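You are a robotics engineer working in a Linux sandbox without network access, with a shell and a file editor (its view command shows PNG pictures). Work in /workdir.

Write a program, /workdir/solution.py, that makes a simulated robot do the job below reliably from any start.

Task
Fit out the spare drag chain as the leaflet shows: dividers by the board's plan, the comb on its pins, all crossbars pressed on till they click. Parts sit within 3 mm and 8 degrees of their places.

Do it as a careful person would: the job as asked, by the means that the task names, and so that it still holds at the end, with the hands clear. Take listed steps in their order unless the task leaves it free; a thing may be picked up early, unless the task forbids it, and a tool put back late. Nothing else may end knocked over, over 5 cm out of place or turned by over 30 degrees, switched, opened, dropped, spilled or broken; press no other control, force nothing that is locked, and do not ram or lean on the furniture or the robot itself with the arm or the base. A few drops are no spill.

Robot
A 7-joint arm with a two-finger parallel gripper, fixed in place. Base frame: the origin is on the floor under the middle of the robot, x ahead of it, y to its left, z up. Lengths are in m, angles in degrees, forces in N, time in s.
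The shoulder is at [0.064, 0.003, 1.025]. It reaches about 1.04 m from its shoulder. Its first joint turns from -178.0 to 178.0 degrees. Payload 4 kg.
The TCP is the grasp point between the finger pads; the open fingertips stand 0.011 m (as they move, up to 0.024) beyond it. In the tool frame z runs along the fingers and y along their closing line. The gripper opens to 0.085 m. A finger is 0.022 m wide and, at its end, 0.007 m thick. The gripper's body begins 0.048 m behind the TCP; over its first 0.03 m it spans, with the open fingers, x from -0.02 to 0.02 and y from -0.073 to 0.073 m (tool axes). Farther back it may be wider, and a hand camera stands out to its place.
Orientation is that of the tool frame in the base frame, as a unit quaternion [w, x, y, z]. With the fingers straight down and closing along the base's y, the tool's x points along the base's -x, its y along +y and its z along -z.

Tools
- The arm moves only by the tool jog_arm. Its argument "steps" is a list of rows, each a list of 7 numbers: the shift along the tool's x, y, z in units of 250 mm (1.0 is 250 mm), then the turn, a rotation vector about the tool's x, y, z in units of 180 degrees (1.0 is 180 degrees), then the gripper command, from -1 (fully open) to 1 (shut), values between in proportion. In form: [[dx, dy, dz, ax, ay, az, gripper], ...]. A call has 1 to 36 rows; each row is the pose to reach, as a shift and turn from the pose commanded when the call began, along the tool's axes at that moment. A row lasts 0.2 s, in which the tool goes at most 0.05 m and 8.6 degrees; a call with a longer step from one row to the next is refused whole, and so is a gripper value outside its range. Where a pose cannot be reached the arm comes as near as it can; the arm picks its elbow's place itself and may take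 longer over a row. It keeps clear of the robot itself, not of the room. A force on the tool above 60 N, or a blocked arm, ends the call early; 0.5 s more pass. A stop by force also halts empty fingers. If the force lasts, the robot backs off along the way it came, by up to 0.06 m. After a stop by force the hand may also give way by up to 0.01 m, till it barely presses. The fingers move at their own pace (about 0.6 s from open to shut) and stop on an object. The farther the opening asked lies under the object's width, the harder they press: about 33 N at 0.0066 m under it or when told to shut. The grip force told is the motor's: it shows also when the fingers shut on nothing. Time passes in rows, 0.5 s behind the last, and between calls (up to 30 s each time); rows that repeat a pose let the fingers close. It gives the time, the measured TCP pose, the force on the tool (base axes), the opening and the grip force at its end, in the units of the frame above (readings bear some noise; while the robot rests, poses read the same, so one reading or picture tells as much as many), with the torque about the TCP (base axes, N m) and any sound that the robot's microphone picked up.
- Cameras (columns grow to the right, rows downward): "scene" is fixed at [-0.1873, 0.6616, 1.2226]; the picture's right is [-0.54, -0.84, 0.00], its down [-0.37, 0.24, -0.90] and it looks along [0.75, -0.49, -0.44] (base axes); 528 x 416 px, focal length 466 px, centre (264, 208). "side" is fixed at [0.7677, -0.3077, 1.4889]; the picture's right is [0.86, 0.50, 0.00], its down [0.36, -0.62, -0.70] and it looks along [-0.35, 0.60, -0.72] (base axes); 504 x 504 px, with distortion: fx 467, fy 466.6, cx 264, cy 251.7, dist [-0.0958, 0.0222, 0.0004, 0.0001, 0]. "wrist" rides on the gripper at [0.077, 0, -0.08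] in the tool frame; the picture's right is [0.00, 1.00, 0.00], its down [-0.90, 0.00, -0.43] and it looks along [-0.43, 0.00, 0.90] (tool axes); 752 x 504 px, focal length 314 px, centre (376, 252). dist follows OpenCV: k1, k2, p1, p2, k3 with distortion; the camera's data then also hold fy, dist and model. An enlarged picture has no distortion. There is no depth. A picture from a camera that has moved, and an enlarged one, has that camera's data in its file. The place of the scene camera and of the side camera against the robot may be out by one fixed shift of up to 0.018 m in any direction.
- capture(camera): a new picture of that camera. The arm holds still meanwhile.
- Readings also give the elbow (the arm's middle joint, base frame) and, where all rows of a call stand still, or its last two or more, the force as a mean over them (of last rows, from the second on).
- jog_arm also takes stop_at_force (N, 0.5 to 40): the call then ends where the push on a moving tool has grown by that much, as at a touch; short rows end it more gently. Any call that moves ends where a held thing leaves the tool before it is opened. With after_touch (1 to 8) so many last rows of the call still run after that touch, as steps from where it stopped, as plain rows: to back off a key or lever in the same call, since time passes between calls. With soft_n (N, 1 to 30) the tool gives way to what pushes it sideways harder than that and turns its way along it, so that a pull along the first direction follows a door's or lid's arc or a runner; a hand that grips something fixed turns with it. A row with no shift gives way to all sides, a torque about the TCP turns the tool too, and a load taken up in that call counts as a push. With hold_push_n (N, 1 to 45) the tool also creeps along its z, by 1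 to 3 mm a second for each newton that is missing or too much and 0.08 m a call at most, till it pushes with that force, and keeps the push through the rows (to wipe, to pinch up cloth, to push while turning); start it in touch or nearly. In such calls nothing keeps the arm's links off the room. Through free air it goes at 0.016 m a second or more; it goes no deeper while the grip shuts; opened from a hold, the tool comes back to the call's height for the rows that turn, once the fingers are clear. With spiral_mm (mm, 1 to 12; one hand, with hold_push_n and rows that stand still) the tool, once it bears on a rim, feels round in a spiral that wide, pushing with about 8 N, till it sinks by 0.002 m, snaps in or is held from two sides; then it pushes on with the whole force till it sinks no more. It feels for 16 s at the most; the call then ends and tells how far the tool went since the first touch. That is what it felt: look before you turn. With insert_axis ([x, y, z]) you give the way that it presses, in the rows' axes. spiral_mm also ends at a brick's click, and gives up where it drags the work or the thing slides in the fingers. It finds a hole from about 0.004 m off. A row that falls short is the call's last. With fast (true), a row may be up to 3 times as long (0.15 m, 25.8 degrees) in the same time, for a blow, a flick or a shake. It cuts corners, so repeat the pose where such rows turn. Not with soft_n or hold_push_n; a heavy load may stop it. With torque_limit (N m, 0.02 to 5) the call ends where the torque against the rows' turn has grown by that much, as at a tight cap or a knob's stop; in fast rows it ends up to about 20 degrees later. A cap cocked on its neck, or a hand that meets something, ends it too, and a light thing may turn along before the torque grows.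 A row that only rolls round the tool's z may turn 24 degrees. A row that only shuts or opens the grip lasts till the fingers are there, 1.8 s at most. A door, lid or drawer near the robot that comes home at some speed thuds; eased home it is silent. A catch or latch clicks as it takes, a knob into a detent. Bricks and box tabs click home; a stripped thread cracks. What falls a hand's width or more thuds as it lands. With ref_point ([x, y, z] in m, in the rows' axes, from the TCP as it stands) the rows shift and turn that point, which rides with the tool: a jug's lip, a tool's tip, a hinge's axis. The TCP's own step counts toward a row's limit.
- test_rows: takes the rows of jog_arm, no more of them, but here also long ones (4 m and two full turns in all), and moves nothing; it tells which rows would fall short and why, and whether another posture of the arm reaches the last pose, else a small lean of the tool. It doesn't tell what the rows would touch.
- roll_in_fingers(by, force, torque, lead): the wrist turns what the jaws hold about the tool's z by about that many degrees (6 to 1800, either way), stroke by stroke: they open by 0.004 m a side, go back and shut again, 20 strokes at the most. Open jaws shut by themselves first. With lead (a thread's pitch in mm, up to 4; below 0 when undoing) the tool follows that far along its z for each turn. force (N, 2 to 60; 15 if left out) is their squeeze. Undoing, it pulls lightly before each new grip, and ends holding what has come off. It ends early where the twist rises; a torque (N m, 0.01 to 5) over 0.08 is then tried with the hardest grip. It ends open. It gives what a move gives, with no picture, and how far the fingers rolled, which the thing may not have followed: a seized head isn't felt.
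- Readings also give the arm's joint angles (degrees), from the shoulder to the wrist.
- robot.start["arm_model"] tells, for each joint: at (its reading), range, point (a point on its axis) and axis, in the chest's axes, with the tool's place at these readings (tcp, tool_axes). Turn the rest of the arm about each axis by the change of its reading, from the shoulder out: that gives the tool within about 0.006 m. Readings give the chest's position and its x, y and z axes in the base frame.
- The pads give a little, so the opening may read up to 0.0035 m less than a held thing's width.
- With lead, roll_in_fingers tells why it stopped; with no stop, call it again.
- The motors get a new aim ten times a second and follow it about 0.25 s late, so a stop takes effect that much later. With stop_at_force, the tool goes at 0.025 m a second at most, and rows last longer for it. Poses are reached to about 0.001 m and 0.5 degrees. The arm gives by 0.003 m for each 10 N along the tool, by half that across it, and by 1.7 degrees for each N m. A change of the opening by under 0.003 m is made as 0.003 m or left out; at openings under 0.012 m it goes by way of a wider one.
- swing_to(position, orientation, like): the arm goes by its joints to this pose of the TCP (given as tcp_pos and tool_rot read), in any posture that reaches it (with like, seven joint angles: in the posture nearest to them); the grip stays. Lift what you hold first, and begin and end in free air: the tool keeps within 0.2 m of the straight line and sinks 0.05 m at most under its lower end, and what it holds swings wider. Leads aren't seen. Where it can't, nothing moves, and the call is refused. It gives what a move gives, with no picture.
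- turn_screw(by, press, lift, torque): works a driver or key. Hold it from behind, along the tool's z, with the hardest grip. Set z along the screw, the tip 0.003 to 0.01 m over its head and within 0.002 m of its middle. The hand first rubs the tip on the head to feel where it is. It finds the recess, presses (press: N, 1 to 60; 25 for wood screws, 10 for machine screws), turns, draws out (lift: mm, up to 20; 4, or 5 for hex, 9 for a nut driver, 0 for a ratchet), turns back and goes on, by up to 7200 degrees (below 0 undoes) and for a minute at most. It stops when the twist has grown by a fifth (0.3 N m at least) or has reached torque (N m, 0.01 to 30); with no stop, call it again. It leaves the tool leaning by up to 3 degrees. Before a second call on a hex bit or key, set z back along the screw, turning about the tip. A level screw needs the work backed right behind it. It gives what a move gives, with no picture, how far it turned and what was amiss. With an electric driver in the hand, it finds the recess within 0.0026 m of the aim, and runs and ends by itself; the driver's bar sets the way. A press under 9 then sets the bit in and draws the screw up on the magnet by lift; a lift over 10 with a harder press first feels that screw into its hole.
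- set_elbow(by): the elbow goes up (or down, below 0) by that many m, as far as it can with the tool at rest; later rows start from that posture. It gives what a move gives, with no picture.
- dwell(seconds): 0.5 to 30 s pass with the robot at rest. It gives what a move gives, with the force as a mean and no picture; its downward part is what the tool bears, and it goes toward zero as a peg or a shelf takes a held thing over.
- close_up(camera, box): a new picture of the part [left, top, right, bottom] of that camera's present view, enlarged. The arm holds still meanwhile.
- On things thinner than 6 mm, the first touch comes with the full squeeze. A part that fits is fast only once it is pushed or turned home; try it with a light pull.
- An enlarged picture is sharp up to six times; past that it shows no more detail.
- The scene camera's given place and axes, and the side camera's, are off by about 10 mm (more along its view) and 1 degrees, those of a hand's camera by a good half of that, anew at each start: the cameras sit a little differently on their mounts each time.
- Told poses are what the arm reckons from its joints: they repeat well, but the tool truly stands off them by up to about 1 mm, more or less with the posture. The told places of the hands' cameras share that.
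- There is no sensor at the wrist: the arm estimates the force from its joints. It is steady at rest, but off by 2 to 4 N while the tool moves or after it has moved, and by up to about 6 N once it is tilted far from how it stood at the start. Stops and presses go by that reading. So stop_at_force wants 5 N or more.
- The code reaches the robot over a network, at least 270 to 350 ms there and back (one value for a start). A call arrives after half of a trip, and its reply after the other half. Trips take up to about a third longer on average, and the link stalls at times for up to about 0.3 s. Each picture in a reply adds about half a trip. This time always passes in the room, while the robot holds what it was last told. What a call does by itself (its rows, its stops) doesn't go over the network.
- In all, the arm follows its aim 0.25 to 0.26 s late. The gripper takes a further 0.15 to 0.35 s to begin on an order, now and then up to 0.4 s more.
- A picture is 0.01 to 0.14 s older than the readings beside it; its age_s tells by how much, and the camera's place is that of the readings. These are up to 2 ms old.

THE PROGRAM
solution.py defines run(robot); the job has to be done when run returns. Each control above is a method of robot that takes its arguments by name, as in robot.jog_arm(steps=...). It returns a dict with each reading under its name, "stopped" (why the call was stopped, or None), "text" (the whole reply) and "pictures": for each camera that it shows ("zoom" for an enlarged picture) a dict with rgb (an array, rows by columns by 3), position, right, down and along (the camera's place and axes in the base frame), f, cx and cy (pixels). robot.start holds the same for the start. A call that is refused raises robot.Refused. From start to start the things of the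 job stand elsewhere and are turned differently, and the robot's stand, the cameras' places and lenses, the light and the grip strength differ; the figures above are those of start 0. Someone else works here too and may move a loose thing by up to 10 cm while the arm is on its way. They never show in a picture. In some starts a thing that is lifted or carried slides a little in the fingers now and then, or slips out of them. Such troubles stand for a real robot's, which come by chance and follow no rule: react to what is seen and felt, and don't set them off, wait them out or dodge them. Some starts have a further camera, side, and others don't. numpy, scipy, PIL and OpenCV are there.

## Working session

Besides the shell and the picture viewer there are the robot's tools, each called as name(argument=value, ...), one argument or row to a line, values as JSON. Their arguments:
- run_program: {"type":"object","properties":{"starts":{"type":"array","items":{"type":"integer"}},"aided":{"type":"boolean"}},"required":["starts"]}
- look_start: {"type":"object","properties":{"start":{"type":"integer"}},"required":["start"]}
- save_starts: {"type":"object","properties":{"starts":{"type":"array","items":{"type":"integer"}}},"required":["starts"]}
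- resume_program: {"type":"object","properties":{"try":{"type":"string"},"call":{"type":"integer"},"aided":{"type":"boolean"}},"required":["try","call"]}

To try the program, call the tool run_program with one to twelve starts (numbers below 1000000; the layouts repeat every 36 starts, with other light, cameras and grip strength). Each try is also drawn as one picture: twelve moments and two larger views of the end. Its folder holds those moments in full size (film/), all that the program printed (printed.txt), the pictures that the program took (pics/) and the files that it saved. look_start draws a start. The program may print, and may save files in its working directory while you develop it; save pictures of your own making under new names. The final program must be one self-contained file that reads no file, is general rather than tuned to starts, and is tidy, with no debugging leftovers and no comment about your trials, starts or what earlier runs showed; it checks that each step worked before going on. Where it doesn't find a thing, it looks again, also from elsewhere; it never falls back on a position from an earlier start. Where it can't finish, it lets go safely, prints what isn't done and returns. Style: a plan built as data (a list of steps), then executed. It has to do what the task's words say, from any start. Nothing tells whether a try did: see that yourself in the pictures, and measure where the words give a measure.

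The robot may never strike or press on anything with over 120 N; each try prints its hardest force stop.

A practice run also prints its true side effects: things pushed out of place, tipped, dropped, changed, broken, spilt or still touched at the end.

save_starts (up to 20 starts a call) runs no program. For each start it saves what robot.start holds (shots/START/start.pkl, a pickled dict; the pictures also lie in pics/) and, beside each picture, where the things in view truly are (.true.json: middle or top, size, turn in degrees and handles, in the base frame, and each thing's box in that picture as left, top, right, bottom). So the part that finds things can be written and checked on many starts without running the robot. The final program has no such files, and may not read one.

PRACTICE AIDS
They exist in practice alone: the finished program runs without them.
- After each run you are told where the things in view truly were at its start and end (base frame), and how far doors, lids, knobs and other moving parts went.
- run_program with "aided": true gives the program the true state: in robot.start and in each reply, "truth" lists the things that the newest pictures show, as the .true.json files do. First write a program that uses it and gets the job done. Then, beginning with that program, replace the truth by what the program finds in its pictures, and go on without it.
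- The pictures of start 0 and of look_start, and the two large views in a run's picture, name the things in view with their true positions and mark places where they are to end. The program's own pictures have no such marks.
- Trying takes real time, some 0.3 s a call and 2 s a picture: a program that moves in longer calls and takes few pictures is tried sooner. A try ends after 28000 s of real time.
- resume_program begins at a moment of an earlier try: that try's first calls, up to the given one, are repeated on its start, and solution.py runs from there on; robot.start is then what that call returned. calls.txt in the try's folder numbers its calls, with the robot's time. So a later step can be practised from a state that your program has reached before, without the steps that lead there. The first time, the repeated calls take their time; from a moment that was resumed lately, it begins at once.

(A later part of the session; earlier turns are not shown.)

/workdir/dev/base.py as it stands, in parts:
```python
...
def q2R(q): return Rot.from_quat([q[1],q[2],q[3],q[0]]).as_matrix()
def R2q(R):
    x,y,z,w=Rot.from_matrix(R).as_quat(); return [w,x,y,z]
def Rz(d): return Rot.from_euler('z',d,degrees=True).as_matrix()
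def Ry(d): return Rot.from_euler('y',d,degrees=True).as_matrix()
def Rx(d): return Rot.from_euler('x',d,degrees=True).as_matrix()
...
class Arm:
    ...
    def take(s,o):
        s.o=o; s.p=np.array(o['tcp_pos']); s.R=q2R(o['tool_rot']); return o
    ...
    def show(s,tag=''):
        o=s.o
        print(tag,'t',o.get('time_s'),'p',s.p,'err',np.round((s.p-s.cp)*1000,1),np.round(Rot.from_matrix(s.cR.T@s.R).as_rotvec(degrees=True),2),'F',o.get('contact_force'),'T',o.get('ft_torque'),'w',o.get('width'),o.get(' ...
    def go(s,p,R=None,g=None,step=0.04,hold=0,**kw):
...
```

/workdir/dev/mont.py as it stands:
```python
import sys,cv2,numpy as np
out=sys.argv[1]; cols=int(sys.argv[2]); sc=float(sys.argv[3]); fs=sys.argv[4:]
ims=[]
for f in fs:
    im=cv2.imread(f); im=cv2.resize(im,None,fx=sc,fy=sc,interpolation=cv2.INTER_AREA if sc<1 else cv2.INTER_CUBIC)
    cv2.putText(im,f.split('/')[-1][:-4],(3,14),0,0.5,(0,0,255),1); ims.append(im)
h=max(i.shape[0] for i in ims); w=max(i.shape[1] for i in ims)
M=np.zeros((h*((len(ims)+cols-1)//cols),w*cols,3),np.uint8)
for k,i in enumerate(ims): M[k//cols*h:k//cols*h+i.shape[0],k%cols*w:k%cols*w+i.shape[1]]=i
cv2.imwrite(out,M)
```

View /workdir/pics/m1.png

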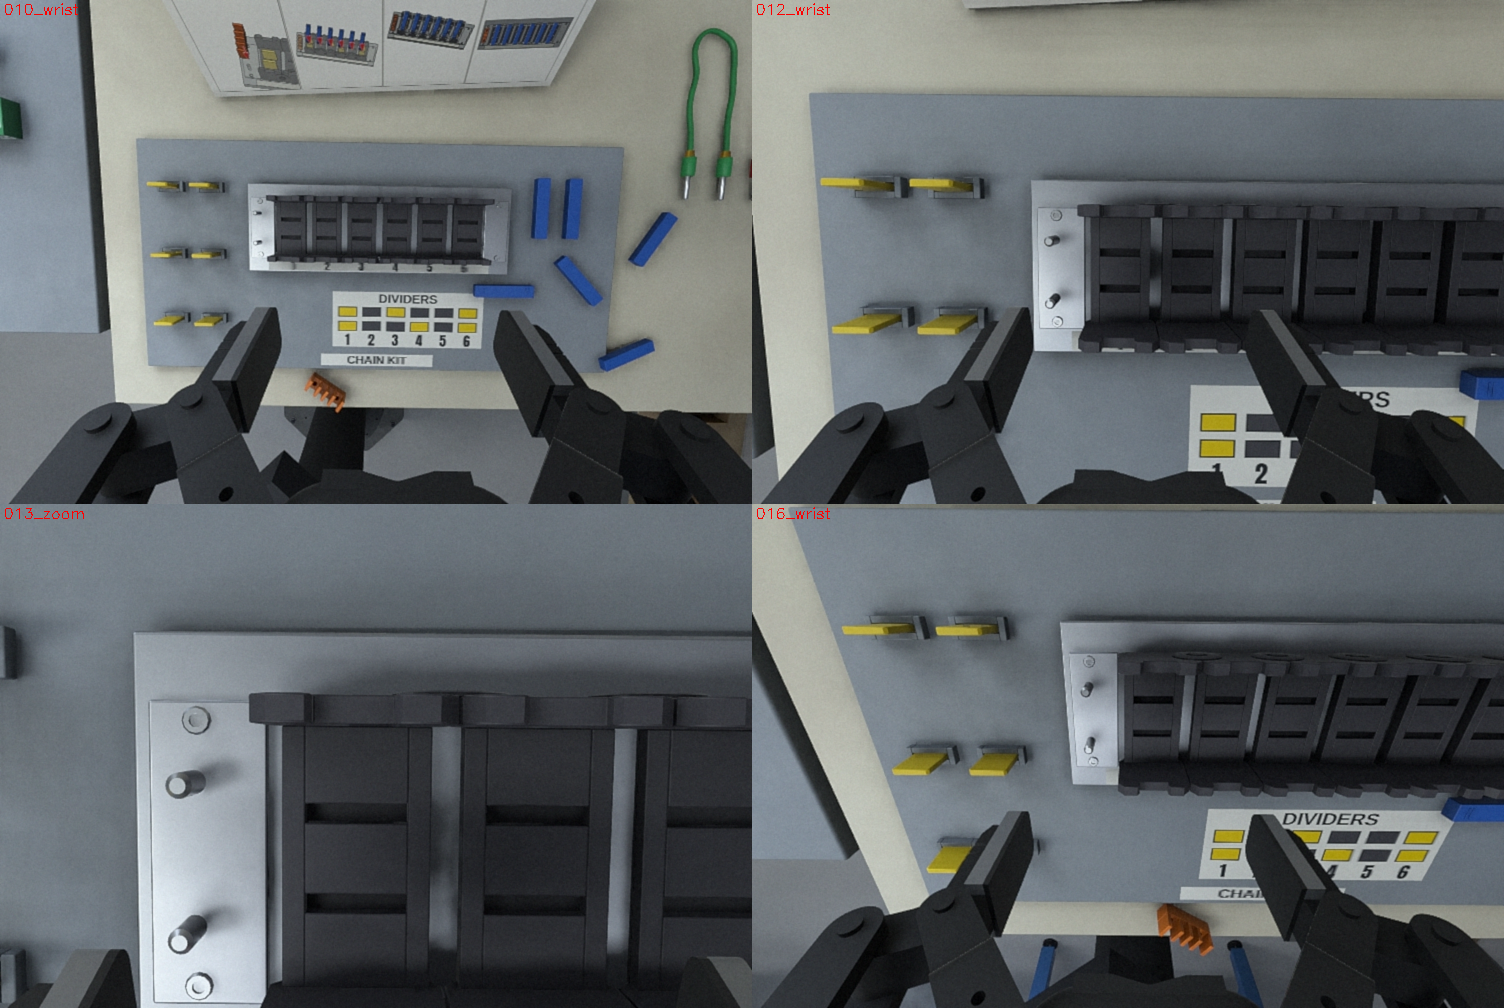

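View /workdir/pics/m2.png

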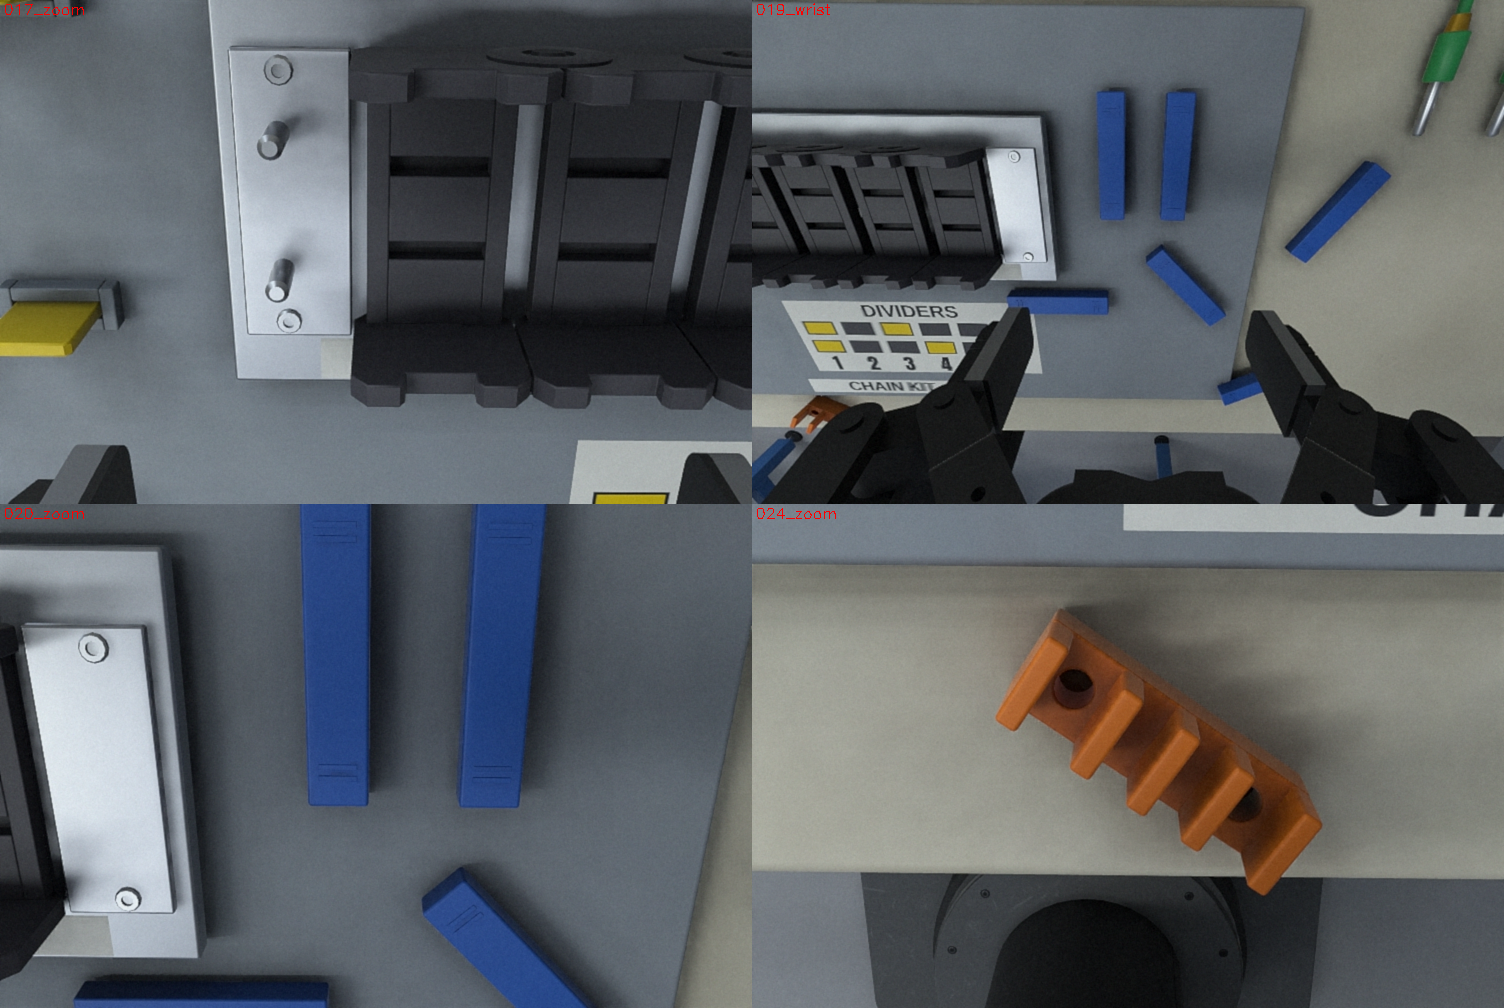

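```bash
cd /workdir; python3 -c "
import sys; sys.path.insert(0,'dev')
from base import *
import json,glob
for i in range(40):
    s=pickle.load(open(f'shots/{i}/start.pkl','rb')); w=s['pictures']['wrist']; R=q2R(s['tool_rot'])
    T={}
    for f in glob.glob(f'shots/{i}/pics/*.true.json'):
        for t in json.load(open(f))['things']: T[(t['name'],tuple(t['centre']))]=t
    tl=[(t['name'][-4:],t['tilt'],t['centre'][2]) for t in T.values() if (t['tilt']>14 or ('bar' in t['name'] and t['centre'][2]>0.755)) and 'plug' not in t['name']]
    d=[t for t in T.values() if 'divider' in t['name']]
    print(i,np.round(R.T@(w['position']-s['tcp_pos']),4),np.round(R.T@w['along'],3),w['f'],w['cx'],w['cy'],w['rgb'].shape[:2],'dist' in w,len(d),d[0]['yaw'],np.round(np.mean([t['centre'] for t in d],0),2),tl)
"
```

```text
0 [ 0.077  -0.0006 -0.0806] [-0.43  -0.001  0.903] 314.4 376.0 252.0 (504, 752) False 6 -45.0 [0.33 0.51 0.76] []
1 [ 0.0765  0.0004 -0.0807] [-0.43   0.001  0.903] 314.4 376.0 252.0 (504, 752) False 6 -45.0 [0.29 0.48 0.76] [('comb', 15, 0.76)]
2 [ 0.0765 -0.0003 -0.0807] [-0.43  -0.001  0.903] 314.4 376.0 252.0 (504, 752) False 6 -45.0 [0.22 0.62 0.76] []
3 [ 0.0768 -0.0001 -0.0806] [-0.43   0.     0.903] 314.4 376.0 252.0 (504, 752) False 6 -45.0 [0.33 0.58 0.76] []
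4 [ 0.0774  0.0002 -0.0808] [-0.431 -0.     0.902] 314.4 376.0 252.0 (504, 752) False 6 -45.0 [0.33 0.58 0.76] []
5 [ 0.0773 -0.0001 -0.0805] [-0.43  -0.     0.903] 314.4 376.0 252.0 (504, 752) False 6 -45.0 [0.33 0.58 0.76] []
6 [ 0.0766 -0.0003 -0.0807] [-0.431  0.001  0.903] 314.4 376.0 252.0 (504, 752) False 6 -45.0 [0.15 0.62 0.76] []
7 [ 0.0769 -0.0008 -0.0807] [-0.429  0.     0.903] 314.4 376.0 252.0 (504, 752) False 6 -45.0 [0.26 0.44 0.76] [('sbar', 19, 0.754)]
8 [ 0.0772 -0.0001 -0.0805] [-0.43  -0.001  0.903] 314.4 376.0 252.0 (504, 752) False 6 -45.0 [0.22 0.55 0.76] []
9 [ 0.0764 -0.0002 -0.0806] [-0.432  0.     0.902] 314.4 376.0 252.0 (504, 752) False 6 -45.0 [0.15 0.62 0.76] []
10 [ 0.0764 -0.0004 -0.0806] [-0.429  0.001  0.903] 314.4 376.0 252.0 (504, 752) False 6 -45.0 [0.26 0.58 0.76] []
11 [ 0.0768  0.0004 -0.0806] [-0.43   0.002  0.903] 314.4 376.0 252.0 (504, 752) False 6 -45.0 [0.29 0.55 0.76] []
12 [ 0.0764 -0.0002 -0.0808] [-0.433 -0.002  0.901] 314.4 376.0 252.0 (504, 752) False 6 -45.0 [0.22 0.62 0.76] []
13 [ 0.0769 -0.0003 -0.0808] [-0.43   0.     0.903] 314.4 376.0 252.0 (504, 752) False 6 -45.0 [0.26 0.51 0.76] []
14 [ 0.0766  0.0007 -0.0808] [-0.429 -0.     0.903] 314.4 376.0 252.0 (504, 752) False 6 -45.0 [0.19 0.58 0.76] [('sbar', 90, 0.748)]
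15 [ 0.0778 -0.0003 -0.0807] [-0.431  0.002  0.902] 314.4 376.0 252.0 (504, 752) False 6 -45.0 [0.15 0.55 0.76] []
16 [ 0.0765 -0.0002 -0.0806] [-0.431  0.     0.902] 314.4 376.0 252.0 (504, 752) False 6 -45.0 [0.26 0.51 0.76] []
17 [ 0.0771 -0.0002 -0.0809] [-0.432 -0.001  0.902] 314.4 376.0 252.0 (504, 752) False 6 -45.0 [0.29 0.55 0.76] []
18 [ 0.077   0.0004 -0.0804] [-0.43   0.001  0.903] 314.4 376.0 252.0 (504, 752) False 6 -45.0 [0.22 0.55 0.76] []
19 [ 0.0767 -0.0008 -0.0806] [-0.432  0.     0.902] 314.4 376.0 252.0 (504, 752) False 6 -45.0 [0.29 0.62 0.76] []
20 [ 0.0772 -0.0005 -0.0808] [-0.43   0.     0.903] 314.4 376.0 252.0 (504, 752) False 6 -90.0 [0.5  0.33 0.76] [('sbar', 15, 0.752)]
21 [ 0.0775  0.0003 -0.0811] [-0.43   0.     0.903] 314.4 376.0 252.0 (504, 752) False 6 -45.0 [0.22 0.62 0.76] []
22 [ 0.0776 -0.0004 -0.0808] [-0.432  0.001  0.902] 314.4 376.0 252.0 (504, 752) False 6 -45.0 [0.36 0.55 0.76] []
23 [ 0.0772  0.0005 -0.0805] [-0.429  0.001  0.903] 314.4 376.0 252.0 (504, 752) False 6 -45.0 [0.26 0.58 0.76] [('comb', 90, 0.748), ('sbar', 19, 0.754)]
24 [ 0.0765 -0.0001 -0.0807] [-0.43   0.     0.903] 314.4 376.0 252.0 (504, 752) False 6 -45.0 [0.22 0.62 0.76] []
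25 [ 0.0775 -0.0002 -0.0804] [-0.43  -0.001  0.903] 314.4 376.0 252.0 (504, 752) False 6 -45.0 [0.26 0.58 0.76] []
26 [ 0.0769  0.0007 -0.0807] [-0.431  0.     0.902] 314.4 376.0 252.0 (504, 752) False 6 -45.0 [0.33 0.58 0.76] [('sbar', 21, 0.751)]
27 [ 0.0772  0.0006 -0.0805] [-0.429  0.001  0.903] 314.4 376.0 252.0 (504, 752) False 6 -45.0 [0.22 0.55 0.76] [('comb', 16, 0.76)]
28 [ 0.0772  0.0004 -0.0808] [-0.43   0.001  0.903] 314.4 376.0 252.0 (504, 752) False 6 -45.0 [0.22 0.62 0.76] [('sbar', 17, 0.753)]
29 [ 0.0769 -0.0006 -0.0809] [-0.429 -0.     0.903] 314.4 376.0 252.0 (504, 752) False 6 -45.0 [0.33 0.51 0.76] []
30 [ 0.0779  0.0001 -0.0804] [-0.43   0.     0.903] 314.4 376.0 252.0 (504, 752) False 6 -45.0 [0.29 0.62 0.76] []
31 [ 0.0772 -0.0002 -0.081 ] [-0.43   0.     0.903] 314.4 376.0 252.0 (504, 752) False 6 -45.0 [0.12 0.58 0.76] []
32 [ 0.0769  0.0007 -0.0808] [-0.429  0.001  0.903] 314.4 376.0 252.0 (504, 752) False 6 -45.0 [0.26 0.44 0.76] []
33 [ 0.0765 -0.     -0.0811] [-0.43  -0.001  0.903] 314.4 376.0 252.0 (504, 752) False 6 -45.0 [0.22 0.55 0.76] [('sbar', 20, 0.751)]
34 [ 0.0769  0.0003 -0.0806] [-0.43   0.002  0.903] 314.4 376.0 252.0 (504, 752) False 6 -45.0 [0.26 0.51 0.76] []
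35 [ 0.0765  0.0003 -0.0805] [-0.431  0.001  0.902] 314.4 376.0 252.0 (504, 752) False 6 -45.0 [0.36 0.55 0.76] [('sbar', 90, 0.748)]
36 [ 0.0773 -0.0006 -0.0806] [-0.429  0.002  0.904] 314.4 376.0 252.0 (504, 752) False 6 -45.0 [0.33 0.51 0.76] []
37 [ 0.0776  0.0004 -0.0804] [-0.431  0.     0.902] 314.4 376.0 252.0 (504, 752) False 6 -45.0 [0.29 0.48 0.76] [('comb', 15, 0.76)]
38 [ 0.0769 -0.0004 -0.0805] [-0.431  0.001  0.902] 314.4 376.0 252.0 (504, 752) False 6 -45.0 [0.22 0.62 0.76] []
39 [ 0.077   0.0002 -0.0805] [-0.428  0.     0.904] 314.4 376.0 252.0 (504, 752) False 6 -45.0 [0.33 0.58 0.76] []
```

```bash
cd /workdir; cat > dev/e2.py <<'E'
def run(robot):
    a=Arm(robot)
    B=np.array([0.495,0.339,0.749]); Q=Rz(-45)
    def W(u,v,z): return B+Q@np.array([u,v,z])
    D=np.diag([1.,-1,-1]); CP=np.array([0.077,0,-0.0807]); AL=np.array([-0.4305,0,0.9026])
    def swing(p,R,like):
        o=a.take(robot.swing_to(position=[float(x) for x in p],orientation=[float(x) for x in R2q(R)],like=like)); a.cp=np.array(p); a.cR=R
    log=[]
    def view(P,d,yaw,t,s=0,zoom=(2.2,),full=True):
        R=Q@Rz(yaw)@Ry(t)@Rx(s)@D
        p=P-d*R@AL-R@CP
        a.go(p,R,hold=2); a.show(f'{yaw} {t} {s}')
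        if full:
            o=robot.capture(camera='wrist'); log.append(o['pictures']['wrist'])
        for z in zoom:
            w,h=376/z,252/z
            o=robot.close_up(camera='wrist',box=[376-w,230-h,376+w,230+h]); log.append(o['pictures']['zoom'])
    R=Q@Rz(90)@D
    swing(W(0,0,0.25),R,[45,20,0,80,0,80,0])
    P=W(-0.10,0.04,0.025)
    for yaw,t,s in [(90,-25,0),(90,0,0),(90,20,0),(135,0,0),(180,0,0),(180,25,0),(180,-25,0),(90,-50,0),(45,0,0),(0,0,0),(0,20,0),(0,-25,0)]:
        view(P,0.22,yaw,t,s)
    P=W(0.10,0.04,0.025)
    for yaw,t,s in [(0,-25,0),(0,15,0),(90,-25,0),(90,20,0),(90,-55,0),(180,0,0)]:
        view(P,0.22,yaw,t,s)
    P=W(0.04,-0.07,0.0)
    for yaw,t,s in [(180,-10,0),(90,-25,0),(90,10,0),(0,-10,0)]:
        view(P,0.22,yaw,t,s,zoom=(1.6,))
    P=W(-0.069,-0.179,0.0)
    for yaw,t,s in [(56,30,0),(56,-25,0),(146,25,0)]:
        view(P,0.2,yaw,t,s,zoom=(4,),full=False)
    P=W(-0.24,0.005,0.015)
    for yaw,t,s in [(90,25,0),(90,-25,0),(180,25,0)]:
        view(P,0.2,yaw,t,s,zoom=(4,),full=False)
    P=W(0.335,-0.122,0.0)
    for yaw,t,s in [(110,30,0),(20,30,0)]:
        view(P,0.2,yaw,t,s,zoom=(4,),full=False)
    pickle.dump(log,open('log.pkl','wb'))
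E
cat dev/base.py dev/e2.py > solution.py
```

```text
(no output)
```

run_program(
  starts=[0],
)

```text
start 0: the program ran to its end; ended at 124 s after 83 calls; force stops 1, the hardest at 78 N; side effects: none; picture: runs/006_start0/film.png
truly, at the start (base frame, m): yellow divider middle [0.407, 0.555, 0.764], turned -45.0 degrees; yellow divider middle [0.371, 0.59, 0.764], turned -45.0 degrees; yellow divider middle [0.346, 0.495, 0.764], turned -45.0 degrees; yellow divider middle [0.311, 0.53, 0.764], turned -45.0 degrees; yellow divider middle [0.286, 0.435, 0.764], turned -45.0 degrees; yellow divider middle [0.251, 0.47, 0.764], turned -45.0 degrees; strain relief comb middle [0.32, 0.261, 0.753], turned -169.0 degrees; blue crossbar middle [0.689, 0.244, 0.754], turned -45.0 degrees; blue crossbar middle [0.718, 0.216, 0.754], turned -45.0 degrees; blue crossbar middle [0.773, 0.108, 0.745], turned -77.0 degrees; blue crossbar middle [0.584, 0.198, 0.754], turned -135.0 degrees; blue crossbar middle [0.663, 0.14, 0.754], turned -2.0 degrees; blue crossbar middle [0.646, 0.016, 0.751], turned -115.0 degrees; chain kit board middle [0.495, 0.339, 0.748], turned -45.0 degrees
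truly, at the end (base frame, m): yellow divider middle [0.407, 0.555, 0.764], turned -45.0 degrees; yellow divider middle [0.371, 0.59, 0.764], turned -45.0 degrees; yellow divider middle [0.346, 0.495, 0.764], turned -45.0 degrees; yellow divider middle [0.311, 0.53, 0.764], turned -45.0 degrees; yellow divider middle [0.29, 0.435, 0.767], turned -49.0 degrees; yellow divider middle [0.251, 0.47, 0.764], turned -45.0 degrees; strain relief comb middle [0.32, 0.261, 0.753], turned -169.0 degrees; blue crossbar middle [0.689, 0.244, 0.754], turned -45.0 degrees; blue crossbar middle [0.718, 0.216, 0.754], turned -45.0 degrees; blue crossbar middle [0.773, 0.108, 0.745], turned -77.0 degrees; blue crossbar middle [0.584, 0.198, 0.754], turned -135.0 degrees; blue crossbar middle [0.663, 0.14, 0.754], turned -2.0 degrees; blue crossbar middle [0.646, 0.016, 0.751], turned -115.0 degrees; green hose plug middle [0.856, 0.142, 0.747], turned -45.0 degrees; green hose plug middle [0.889, 0.11, 0.747], turned -45.0 degrees; red hose plug middle [0.92, 0.078, 0.747], turned -45.0 degrees
 []
90 10 0 t 85.8 p [0.4878 0.2763 0.8397] err [-12.8 -11.7 -22.3] [ 0.14 11.43 -0.19] F [0.5, 0.5, -0.6] T [-0.08, 0.21, 0.05] w 0.0853 0.0 stop None J [-0.4, 55.9, -62.8, 90.5, -126.4, -66.2, 150.9] []
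0 -10 0 t 90.4 p [0.4588 0.2507 0.8385] err [-12.8 -12.7 -29.7] [11.27  0.22  2.18] F [0.3, 0.9, -0.2] T [-0.05, 0.08, -0.12] w 0.0853 0.0 stop None J [13.4, 35.7, -35.1, 111.8, -126.8, -37.3, 49.4] []
56 30 0 t 94.5 p [0.3699 0.2654 0.7892] err [ -6.5  -6.8 -41.7] [ 5.53  9.62 -3.37] F [-0.7, 1.4, -1.3] T [-0.16, 0.16, -0.02] w 0.0853 0.1 stop None J [-2.3, 64.0, -62.6, 95.1, -139.8, -66.9, 122.8] []
56 -25 0 t 98.2 p [0.2982 0.2519 0.787 ] err [ 11.9  -2.8 -56.3] [ 6.06 -2.11  1.91] F [0.5, -0.4, -2.3] T [0.14, 0.07, 0.15] w 0.0853 0.0 stop None J [26.5, 39.8, -42.3, 144.9, -64.6, -41.8, 19.4] []
146 25 0 t 103.2 p [0.3213 0.3079 0.7844] err [ 11.3  -2.8 -51.2] [ 2.02  6.57 -1.3 ] F [0.6, 1.5, -0.7] T [-0.28, 0.02, -0.18] w 0.0853 0.0 stop None J [24.1, 62.2, -61.3, 98.2, -121.6, -79.0, 175.5] []
90 25 0 t 107.3 p [0.3721 0.533  0.8181] err [  7.6 -14.9 -32.5] [ 4.81  1.93 -5.49] F [-0.1, 0.7, -0.7] T [-0.09, 0.19, 0.03] w 0.0853 0.1 stop None J [55.0, 84.7, -71.1, 2.1, -119.7, -116.1, 169.6] []
90 -25 0 t 111.4 p [0.3165 0.4701 0.823 ] err [ 11.7 -18.1 -35.3] [7.13 1.76 0.27] F [0.2, 0.9, -1.7] T [0.1, 0.19, 0.03] w 0.0853 0.1 stop None J [20.5, 58.2, -68.3, 115.0, -81.3, -50.5, 84.7] []
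180 25 0 t 115.2 p [0.3054 0.512  0.8223] err [ 12.2 -35.9 -28.3] [-0.98 18.72 24.86] F [0.9, 1.8, -0.3] T [-0.22, 0.17, -0.06] w 0.0853 0.1 stop None J [36.9, 80.2, -91.6, 78.7, -92.3, -98.5, 175.7] []
STOP t 118.0 p [0.3657 0.3394 0.7597] err [-304.3  271.2  -71.2] [ -2.22  31.29 -22.8 ] F [-1.6, -3.2, 5.0] T [-0.1, -0.27, -0.4] w 0.0861 0.0 stop stopped in row 8: the force on the tool passed its limit at 78 N (the readings are from after the stop); the commanded pose is now the measured one J [5.5, 87.9, -93.4, 102.3, -95.1, -89.6, 159.5] []
110 30 0 t 118.0 p [0.3657 0.3394 0.7597] err [0. 0. 0.] [0. 0. 0.] F [-1.6, -3.2, 5.0] T [-0.1, -0.27, -0.4] w 0.0861 0.0 stop stopped in row 8: the force on the tool passed its limit at 78 N (the readings are from after the stop); the commanded pose is now the measured one J [5.5, 87.9, -93.4, 102.3, -95.1, -89.6, 159.5] []
20 30 0 t 123.0 p [0.6539 0.0353 0.818 ] err [-44.1  43.9 -12.9] [ -2.95   2.01 -13.76] F [-0.9, 0.4, -1.2] T [-0.02, 0.22, 0.01] w 0.0853 0.2 stop None J [-3.4, 84.1, -63.4, 7.8, -128.8, -117.7, 162.8] []
```

```bash
cd /workdir; sed -E 's/ F \[.*stop / /' runs/006_start0/printed.txt | cut -c1-170 | head -22; ls runs/006_start0
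```

```text
90 -25 0 t 9.6 p [0.4289 0.4142 0.8883] err [ 0.2  0.1 -0. ] [-0.18  0.06  0.18] None J [52.5, 28.9, 4.5, 106.7, -0.9, 19.5, -3.4] []
90 0 0 t 12.8 p [0.4653 0.4506 0.8915] err [ 0.2  0.1 -0.4] [0.11 0.04 0.08] None J [49.3, 47.4, 3.1, 62.7, -2.5, 69.8, -1.5] []
90 20 0 t 15.8 p [0.4861 0.4705 0.882 ] err [-6.7 -7.8  3.3] [-0.21  5.22  0.08] None J [47.9, 72.2, 3.6, 12.6, -3.8, 110.1, -2.2] []
135 0 0 t 19.8 p [0.4445 0.4479 0.8912] err [-8.1 -7.8 -0.7] [-3.81  3.65 -0.08] None J [46.2, 42.1, -6.2, 74.3, 5.6, 58.7, 36.8] []
180 0 0 t 23.2 p [0.4322 0.4427 0.8903] err [-7.9 -7.8 -1.6] [-5.13 -0.11  0.07] None J [41.2, 41.7, -16.2, 76.9, 13.6, 58.1, 75.2] []
180 25 0 t 26.4 p [0.3993 0.4776 0.8715] err [-6.7 -7.  -1.8] [-4.64 -0.08  2.01] None J [65.9, 49.7, -3.1, 68.2, 29.1, 70.5, 54.2] []
180 -25 0 t 30.1 p [0.4687 0.4067 0.8869] err [-7.7 -7.4 -1.4] [-4.59 -0.17 -2.09] None J [15.1, 49.0, -32.3, 74.8, -1.7, 59.5, 99.6] []
90 -50 0 t 34.9 p [0.3912 0.376  0.8551] err [-5.6 -6.2 -8.2] [-0.21  4.96 -0.02] None J [16.9, 55.1, -51.2, 142.8, -28.1, -72.2, 40.9] []
45 0 0 t 39.3 p [0.4623 0.4304 0.8906] err [-8.  -7.6 -1.3] [ 3.67  3.32 -0.23] None J [19.5, 56.1, -61.3, 73.3, -129.0, -72.9, 100.5] []
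0 0 0 t 43.0 p [0.4571 0.418  0.8904] err [-8.  -7.5 -1.5] [4.98 0.05 0.07] None J [20.6, 51.3, -53.2, 76.5, -136.2, -67.7, 58.4] []
0 20 0 t 45.7 p [0.4861 0.3906 0.8766] err [-6.7 -7.1 -2.1] [ 4.93  0.15 -1.44] None J [3.8, 60.4, -63.6, 74.5, -144.9, -64.9, 75.3] []
0 -25 0 t 49.3 p [0.4216 0.4544 0.8867] err [-7.1 -7.5 -1.6] [ 4.74 -0.23  2.14] None J [45.9, 53.1, -39.6, 69.9, -124.7, -82.0, 41.9] []
0 -25 0 t 52.6 p [0.5624 0.3123 0.8866] err [-7.7 -8.1 -1.7] [ 4.5  -0.13  2.24] None J [24.1, 49.2, -39.4, 78.5, -121.3, -71.4, 55.5] []
0 15 0 t 55.8 p [0.6206 0.2556 0.8815] err [-7.1 -7.3 -1.8] [ 4.85 -0.02 -1.26] None J [-3.8, 63.2, -59.0, 57.1, -144.9, -77.9, 95.6] []
90 -25 0 t 60.7 p [0.5619 0.2649 0.8834] err [-8.2 -7.8 -4.9] [-0.04  4.99  0.2 ] None J [-18.6, 51.5, -68.0, 106.6, -103.5, -37.3, 138.9] []
90 20 0 t 64.4 p [0.6176 0.32   0.8818] err [-16.7 -16.8   3.1] [ 0.11 11.61 -0.07] None J [17.9, 75.5, -82.4, 31.6, -104.8, -106.7, 175.3] []
90 -55 0 t 69.3 p [0.521  0.2238 0.8309] err [-11.9 -11.7 -25.2] [-0.18 11.51 -0.12] None J [-43.3, 104.5, -79.5, 138.5, -14.2, -56.7, 112.3] []
180 0 0 t 74.2 p [0.5641 0.291  0.8836] err [-17.4 -18.1  -8.3] [-11.7    0.25   0.29] None J [30.8, 37.7, 4.8, 85.2, -9.3, 46.4, 113.3] []
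180 -10 0 t 77.1 p [0.4628 0.2463 0.8384] err [-13.1 -12.8 -29.8] [-11.62  -0.24  -2.05] None J [18.7, 33.1, -5.3, 107.2, -19.1, 34.2, 128.3] []
90 -25 0 t 81.8 p [0.4382 0.2259 0.8266] err [-11.7 -11.4 -36.7] [-0.02 11.59  0.02] None J [-23.5, 55.9, -68.4, 138.7, -50.9, -42.9, 85.2] []
90 10 0 t 85.8 p [0.4878 0.2763 0.8397] err [-12.8 -11.7 -22.3] [ 0.14 11.43 -0.19] None J [-0.4, 55.9, -62.8, 90.5, -126.4, -66.2, 150.9] []
0 -10 0 t 90.4 p [0.4588 0.2507 0.8385] err [-12.8 -12.7 -29.7] [11.27  0.22  2.18] None J [13.4, 35.7, -35.1, 111.8, -126.8, -37.3, 49.4] []
calls.txt
film
film.png
log.pkl
pics
printed.txt
solution.py
```

```bash
cd /workdir; python3 -c "
import pickle,cv2,numpy as np
L=pickle.load(open('runs/006_start0/log.pkl','rb'))
import os; os.makedirs('pics/l',exist_ok=True)
for i,p in enumerate(L): cv2.imwrite(f'pics/l/{i:02d}.png',p['rgb'][:,:,::-1])
print(len(L))
"; python3 dev/mont.py pics/m1.png 2 1 pics/l/{05,11,15,33}.png;  python3 dev/mont.py pics/m2.png 3 0.7 pics/l/{44,45,46,47,48,49,50,51,25}.png
```

```text
52
```

View /workdir/pics/m1.png

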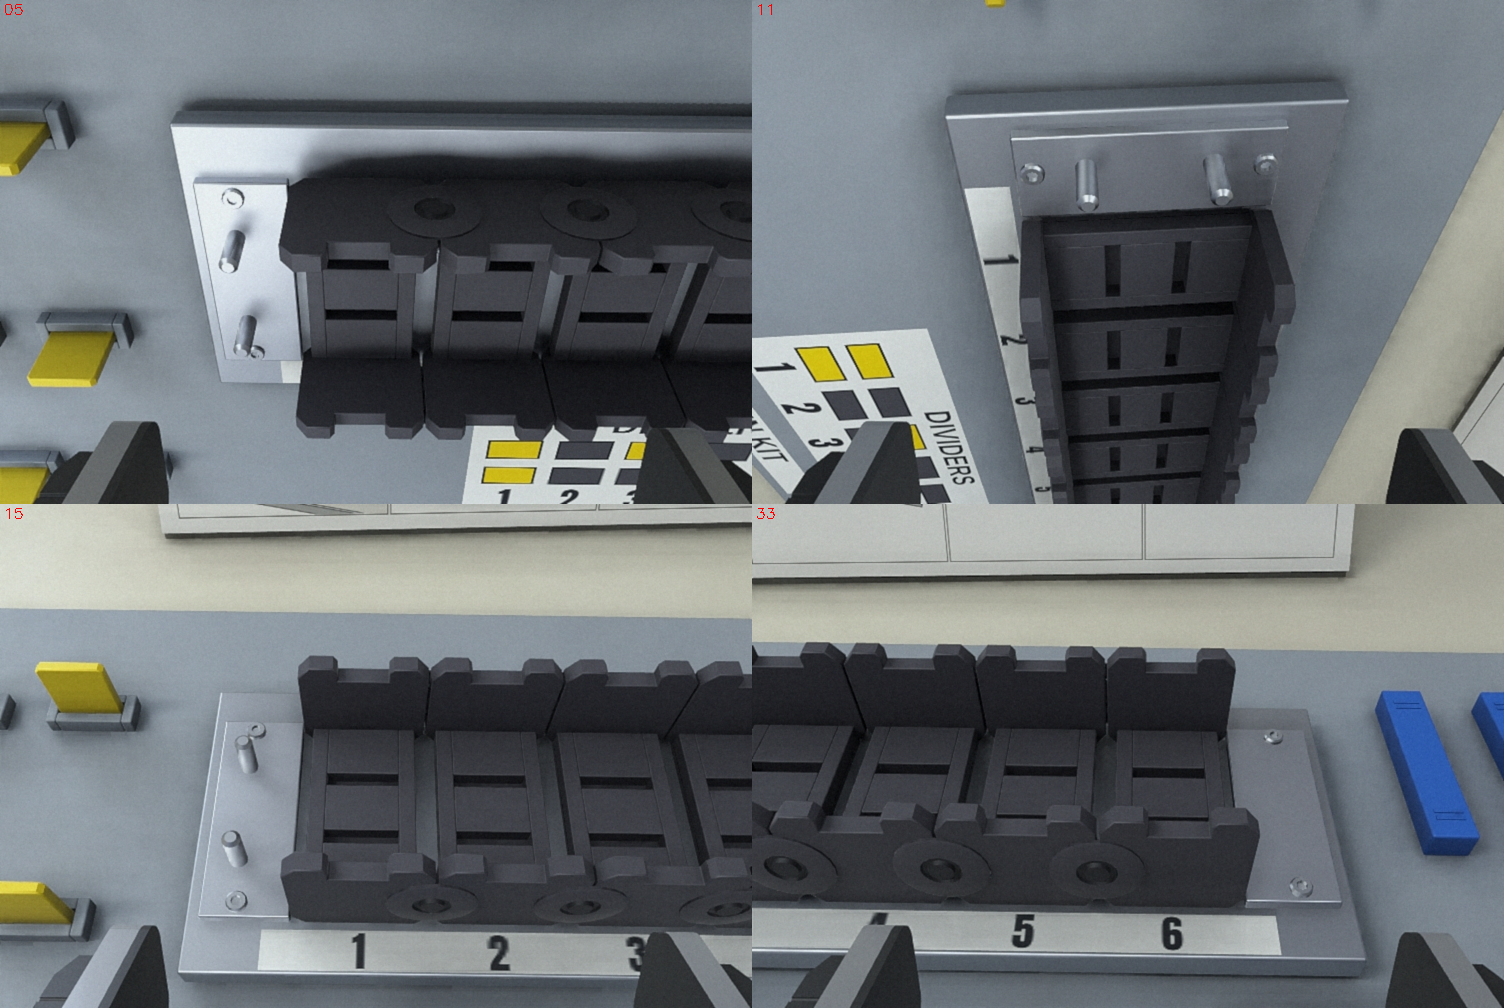

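View /workdir/pics/m2.png

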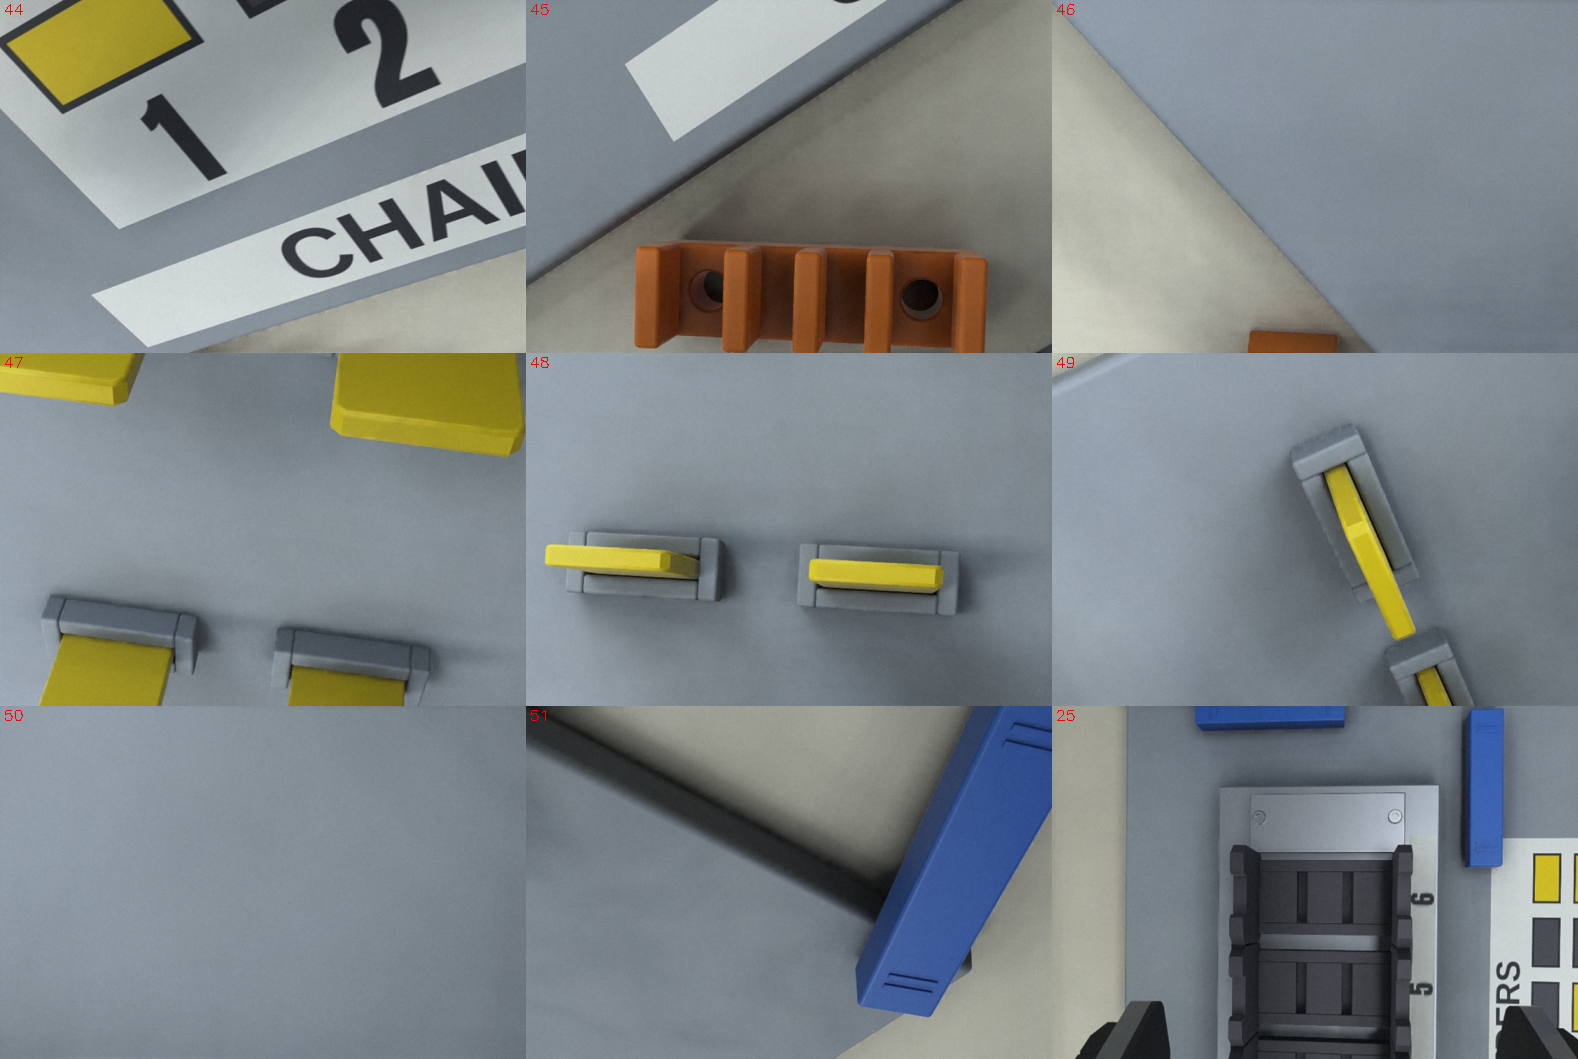

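```bash
cd /workdir; cat > dev/vis.py <<'E'
import numpy as np, cv2, pickle, json
from scipy.spatial.transform import Rotation as Rot
def Rz(d): return Rot.from_euler('z',d,degrees=True).as_matrix()
class V:
    def __init__(s,p):
        s.rgb=p['rgb']; s.R0=Rot.from_matrix(np.column_stack([p['right'],p['down'],p['along']])).as_matrix(); s.p0=np.array(p['position'],float)
        s.f=p['f']; s.c=np.array([p['cx'],p['cy']])-0.5; s.set(np.zeros(6))
    def set(s,x):
        s.R=s.R0@Rot.from_rotvec(x[3:6]).as_matrix(); s.p=s.p0+s.R0@x[:3]; return s
    def proj(s,P):
        q=(np.asarray(P)-s.p)@s.R
        return s.c+s.f*q[...,:2]/q[...,2:]
    def ray(s,uv):
        uv=np.asarray(uv,float); d=np.concatenate([(uv-s.c)/s.f,np.ones(uv.shape[:-1]+(1,))],-1)
        return d@s.R.T
    def hit(s,uv,z):
        d=s.ray(uv); return s.p+d*((z-s.p[2])/d[...,2:])
def ortho(v,B,Q,ur,vr,z,res):
    us=np.arange(ur[0],ur[1],res); vs=np.arange(vr[1],vr[0],-res)
    U,Vv=np.meshgrid(us,vs); P=np.stack([U,Vv,np.full_like(U,z)],-1)@Q.T+B
    m=v.proj(P).astype(np.float32)
    return cv2.remap(v.rgb,m[...,0],m[...,1],cv2.INTER_CUBIC)
def load(path):
    d=json.load(open(path[:-4]+'.json')); d['rgb']=cv2.imread(path)[:,:,::-1].copy(); return V(d)
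E
cat > dev/ba.py <<'E'
import sys; sys.path.insert(0,'dev')
from vis import *
from scipy.optimize import least_squares
L=[V(p) for p in pickle.load(open('runs/006_start0/log.pkl','rb'))]
B=np.array([0.495,0.339,0.749]); Q=Rz(-45)
ur=(-0.07,0.15); vr=(-0.16,-0.02); res=0.0004
sift=cv2.SIFT_create(); F={}
for i,v in enumerate(L[:44]):
    o=ortho(v,B,Q,ur,vr,0,res); g=cv2.cvtColor(o,cv2.COLOR_RGB2GRAY)
    k,d=sift.detectAndCompute(g,None)
    if len(k)>20: F[i]=(np.array([x.pt for x in k]),d,o)
ref=39; print(F.keys())
cv2.imwrite('pics/m1.png',F[ref][2][:,:,::-1])
obs=[]
for i in F:
    if i==ref: continue
    D=np.linalg.norm(F[i][1][:,None]-F[ref][1][None],axis=2); far=np.linalg.norm(F[i][0][:,None]-F[ref][0][None],axis=2)>35
    D[far]=1e9; j=D.argmin(1); ok=D.min(1)<200
    if ok.sum()<10: continue
    A,inl=cv2.estimateAffine2D(F[i][0][ok],F[ref][0][j[ok]],ransacReprojThreshold=1.5)
    inl=inl.ravel()>0
    if inl.sum()<12: continue
    def px(v,pt): return v.proj(np.column_stack([ur[0]+pt[:,0]*res,vr[1]-pt[:,1]*res,0*pt[:,0]])@Q.T+B)
    obs.append((i,px(L[i],F[i][0][ok][inl]),px(L[ref],F[ref][0][j[ok]][inl])))
def r(x,pr=False):
    out=[]
    for i,a,b in obs:
        e=(L[i].set(x).hit(a,x[6])-L[ref].set(x).hit(b,x[6]))[:,:2]*1000
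        if pr: print(i,len(a),np.round(e.mean(0),2),np.round(e.std(0),2))
        out.append(e.ravel())
    return np.concatenate(out)
s=least_squares(r,np.r_[np.zeros(6),0.749],loss='soft_l1',f_scale=0.3,x_scale=[1e-3]*7); r(s.x,True)
print(s.x[:3]*1000,np.degrees(s.x[3:6]),s.x[6]); np.save('dev/x0.npy',s.x)
E
python3 dev/ba.py
```

```text
dict_keys([0, 2, 3, 4, 5, 6, 8, 9, 10, 11, 12, 13, 14, 16, 17, 18, 19, 20, 22, 23, 24, 25, 26, 27, 28, 29, 30, 31, 32, 34, 35, 36, 37, 38, 39, 40, 41, 42, 43])
0 23 [-0.11 -0.01] [0.21 0.19]
2 16 [-0.25 -0.15] [0.23 0.18]
5 13 [-0.12  0.2 ] [0.22 0.13]
6 68 [-0.24 -0.52] [0.28 0.19]
8 29 [-0.06  0.03] [0.27 0.23]
9 15 [-0.09  0.24] [0.15 0.25]
11 73 [ 0.05 -0.13] [0.19 0.17]
12 37 [-0.13 -0.01] [0.16 0.2 ]
14 30 [-0.15  0.23] [0.14 0.2 ]
16 126 [ 0.14 -0.43] [0.19 0.21]
18 125 [ 0.11 -0.06] [0.17 0.16]
20 89 [ 0.06 -0.08] [0.18 0.15]
22 96 [-0.05 -0.1 ] [0.16 0.24]
24 66 [0.28 0.25] [0.23 0.21]
25 26 [0.24 0.12] [0.08 0.07]
26 85 [0.39 0.32] [0.25 0.25]
27 112 [0.37 0.23] [0.12 0.12]
28 109 [0.18 0.02] [0.25 0.16]
30 17 [ 0.15 -0.19] [0.34 0.3 ]
31 53 [ 0.12 -0.18] [0.12 0.14]
32 74 [-0.14  0.11] [0.16 0.12]
34 169 [ 0.03 -0.04] [0.21 0.15]
35 73 [ 0.17 -0.04] [0.12 0.13]
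36 214 [-0.04  0.13] [0.18 0.17]
37 255 [-0.09  0.06] [0.11 0.1 ]
38 282 [-0.06  0.  ] [0.17 0.17]
40 156 [-0.1   0.02] [0.19 0.19]
41 237 [-0.07  0.06] [0.11 0.13]
42 189 [-0.21 -0.01] [0.19 0.17]
43 233 [-0.16  0.03] [0.15 0.15]
[-5.07278707  1.20980329 -8.69693946] [ 0.15602316 -0.08293935 -0.70323074] 0.7500958708224678
```

```bash
cd /workdir; cat > dev/o.py <<'E'
import sys; sys.path.insert(0,'dev')
from vis import *
x0=np.load('dev/x0.npy')
L=[V(p).set(x0) for p in pickle.load(open('runs/006_start0/log.pkl','rb'))]
B=np.array([0.495,0.339,0.749]); Q=Rz(-45)
def grid(i,ur,vr,z,res,step=0.01,gam=0.6):
    o=ortho(L[i],B,Q,ur,vr,z,res); o=(255*(o/255.)**gam).astype(np.uint8)[:,:,::-1].copy()
    for u in np.arange(np.ceil(ur[0]/step)*step,ur[1],step):
        x=int(round((u-ur[0])/res)); cv2.line(o,(x,0),(x,8),(0,0,255),1); cv2.putText(o,f'{u*1000:.0f}',(x-12,20),0,0.35,(0,0,255),1)
    for v in np.arange(np.ceil(vr[0]/step)*step,vr[1],step):
        y=int(round((vr[1]-v)/res)); cv2.line(o,(0,y),(8,y),(0,0,255),1); cv2.putText(o,f'{v*1000:.0f}',(10,y+4),0,0.35,(0,0,255),1)
    return o
def tri(*obs):
    A=np.zeros((3,3)); b=np.zeros(3)
    for i,u,v in obs:
        d=L[i].ray([u,v]); d/=np.linalg.norm(d); M=np.eye(3)-np.outer(d,d); A+=M; b+=M@L[i].p
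    P=np.linalg.solve(A,b)
    return np.round((P-B)@Q*1000,1),[round(float(np.linalg.norm(L[i].proj(P)-[u,v])),1) for i,u,v in obs]
if __name__=='__main__':
    a=grid(37,(-0.06,0.16),(-0.16,-0.02),x0[6]-0.749,0.0002) if 0 else grid(39,(-0.06,0.16),(-0.16,-0.02),x0[6]-0.749,0.0002)
    cv2.imwrite('pics/m1.png',a)
    print('pin far',tri((5,228,265),(15,244,740-504),(11,1221-752,199)))
    print('pin near',tri((5,241,350),(15,231,836-504),(11,1089-752,204)))
    print('base corner',tri((5,172,125),(15,221,693-504),(11,1348-752,100)))
    print('base corner2',tri((5,220,382),(15,180,971-504),(11,946-752,116)))
    print('plate corner',tri((5,194,183),(15,226,722-504),(11,1287-752,127)))
    print('plate corner2',tri((15,199,915-504),(11,1012-752,139)))
    print('slot near l1 corner',tri((5,324,310),(15,324,830-504)),tri((5,396,311),(15,396,831-504)))
    print('notch far l1',tri((5,331,242),(15,338,668-504)),tri((5,387,243),(15,393,669-504)))
    print('lug top far l1',tri((5,291,256),(15,305,657-504)),tri((5,321,257),(15,332,657-504)))
E
python3 dev/o.py
```

```text
pin far (array([-148.8,   57.8,   31.9]), [1.5, 0.7, 1.8])
pin near (array([-149.2,   22.1,   31.9]), [0.9, 0.7, 0.9])
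base corner (array([-164.3,   93.9,   11.6]), [0.4, 0.4, 0.4])
base corner2 (array([-164.4,  -14.5,   12.2]), [1.4, 1.9, 0.4])
plate corner (array([-159.6,   77. ,   16. ]), [0.5, 0.4, 0.7])
plate corner2 (array([-159.4,    2.2,   16.3]), [0.2, 0.2])
slot near l1 corner (array([-121.6,   30.6,   20.5]), [0.7, 0.7]) (array([-97.5,  30.5,  20.6]), [0.7, 0.7])
notch far l1 (array([-117. ,   77.3,   46.2]), [1.8, 1.5]) (array([-100.4,   77.2,   46.3]), [3.8, 3.1])
lug top far l1 (array([-127.3,   76.7,   52. ]), [2.1, 1.7]) (array([-119. ,   76.7,   52.2]), [0.6, 0.5])
```

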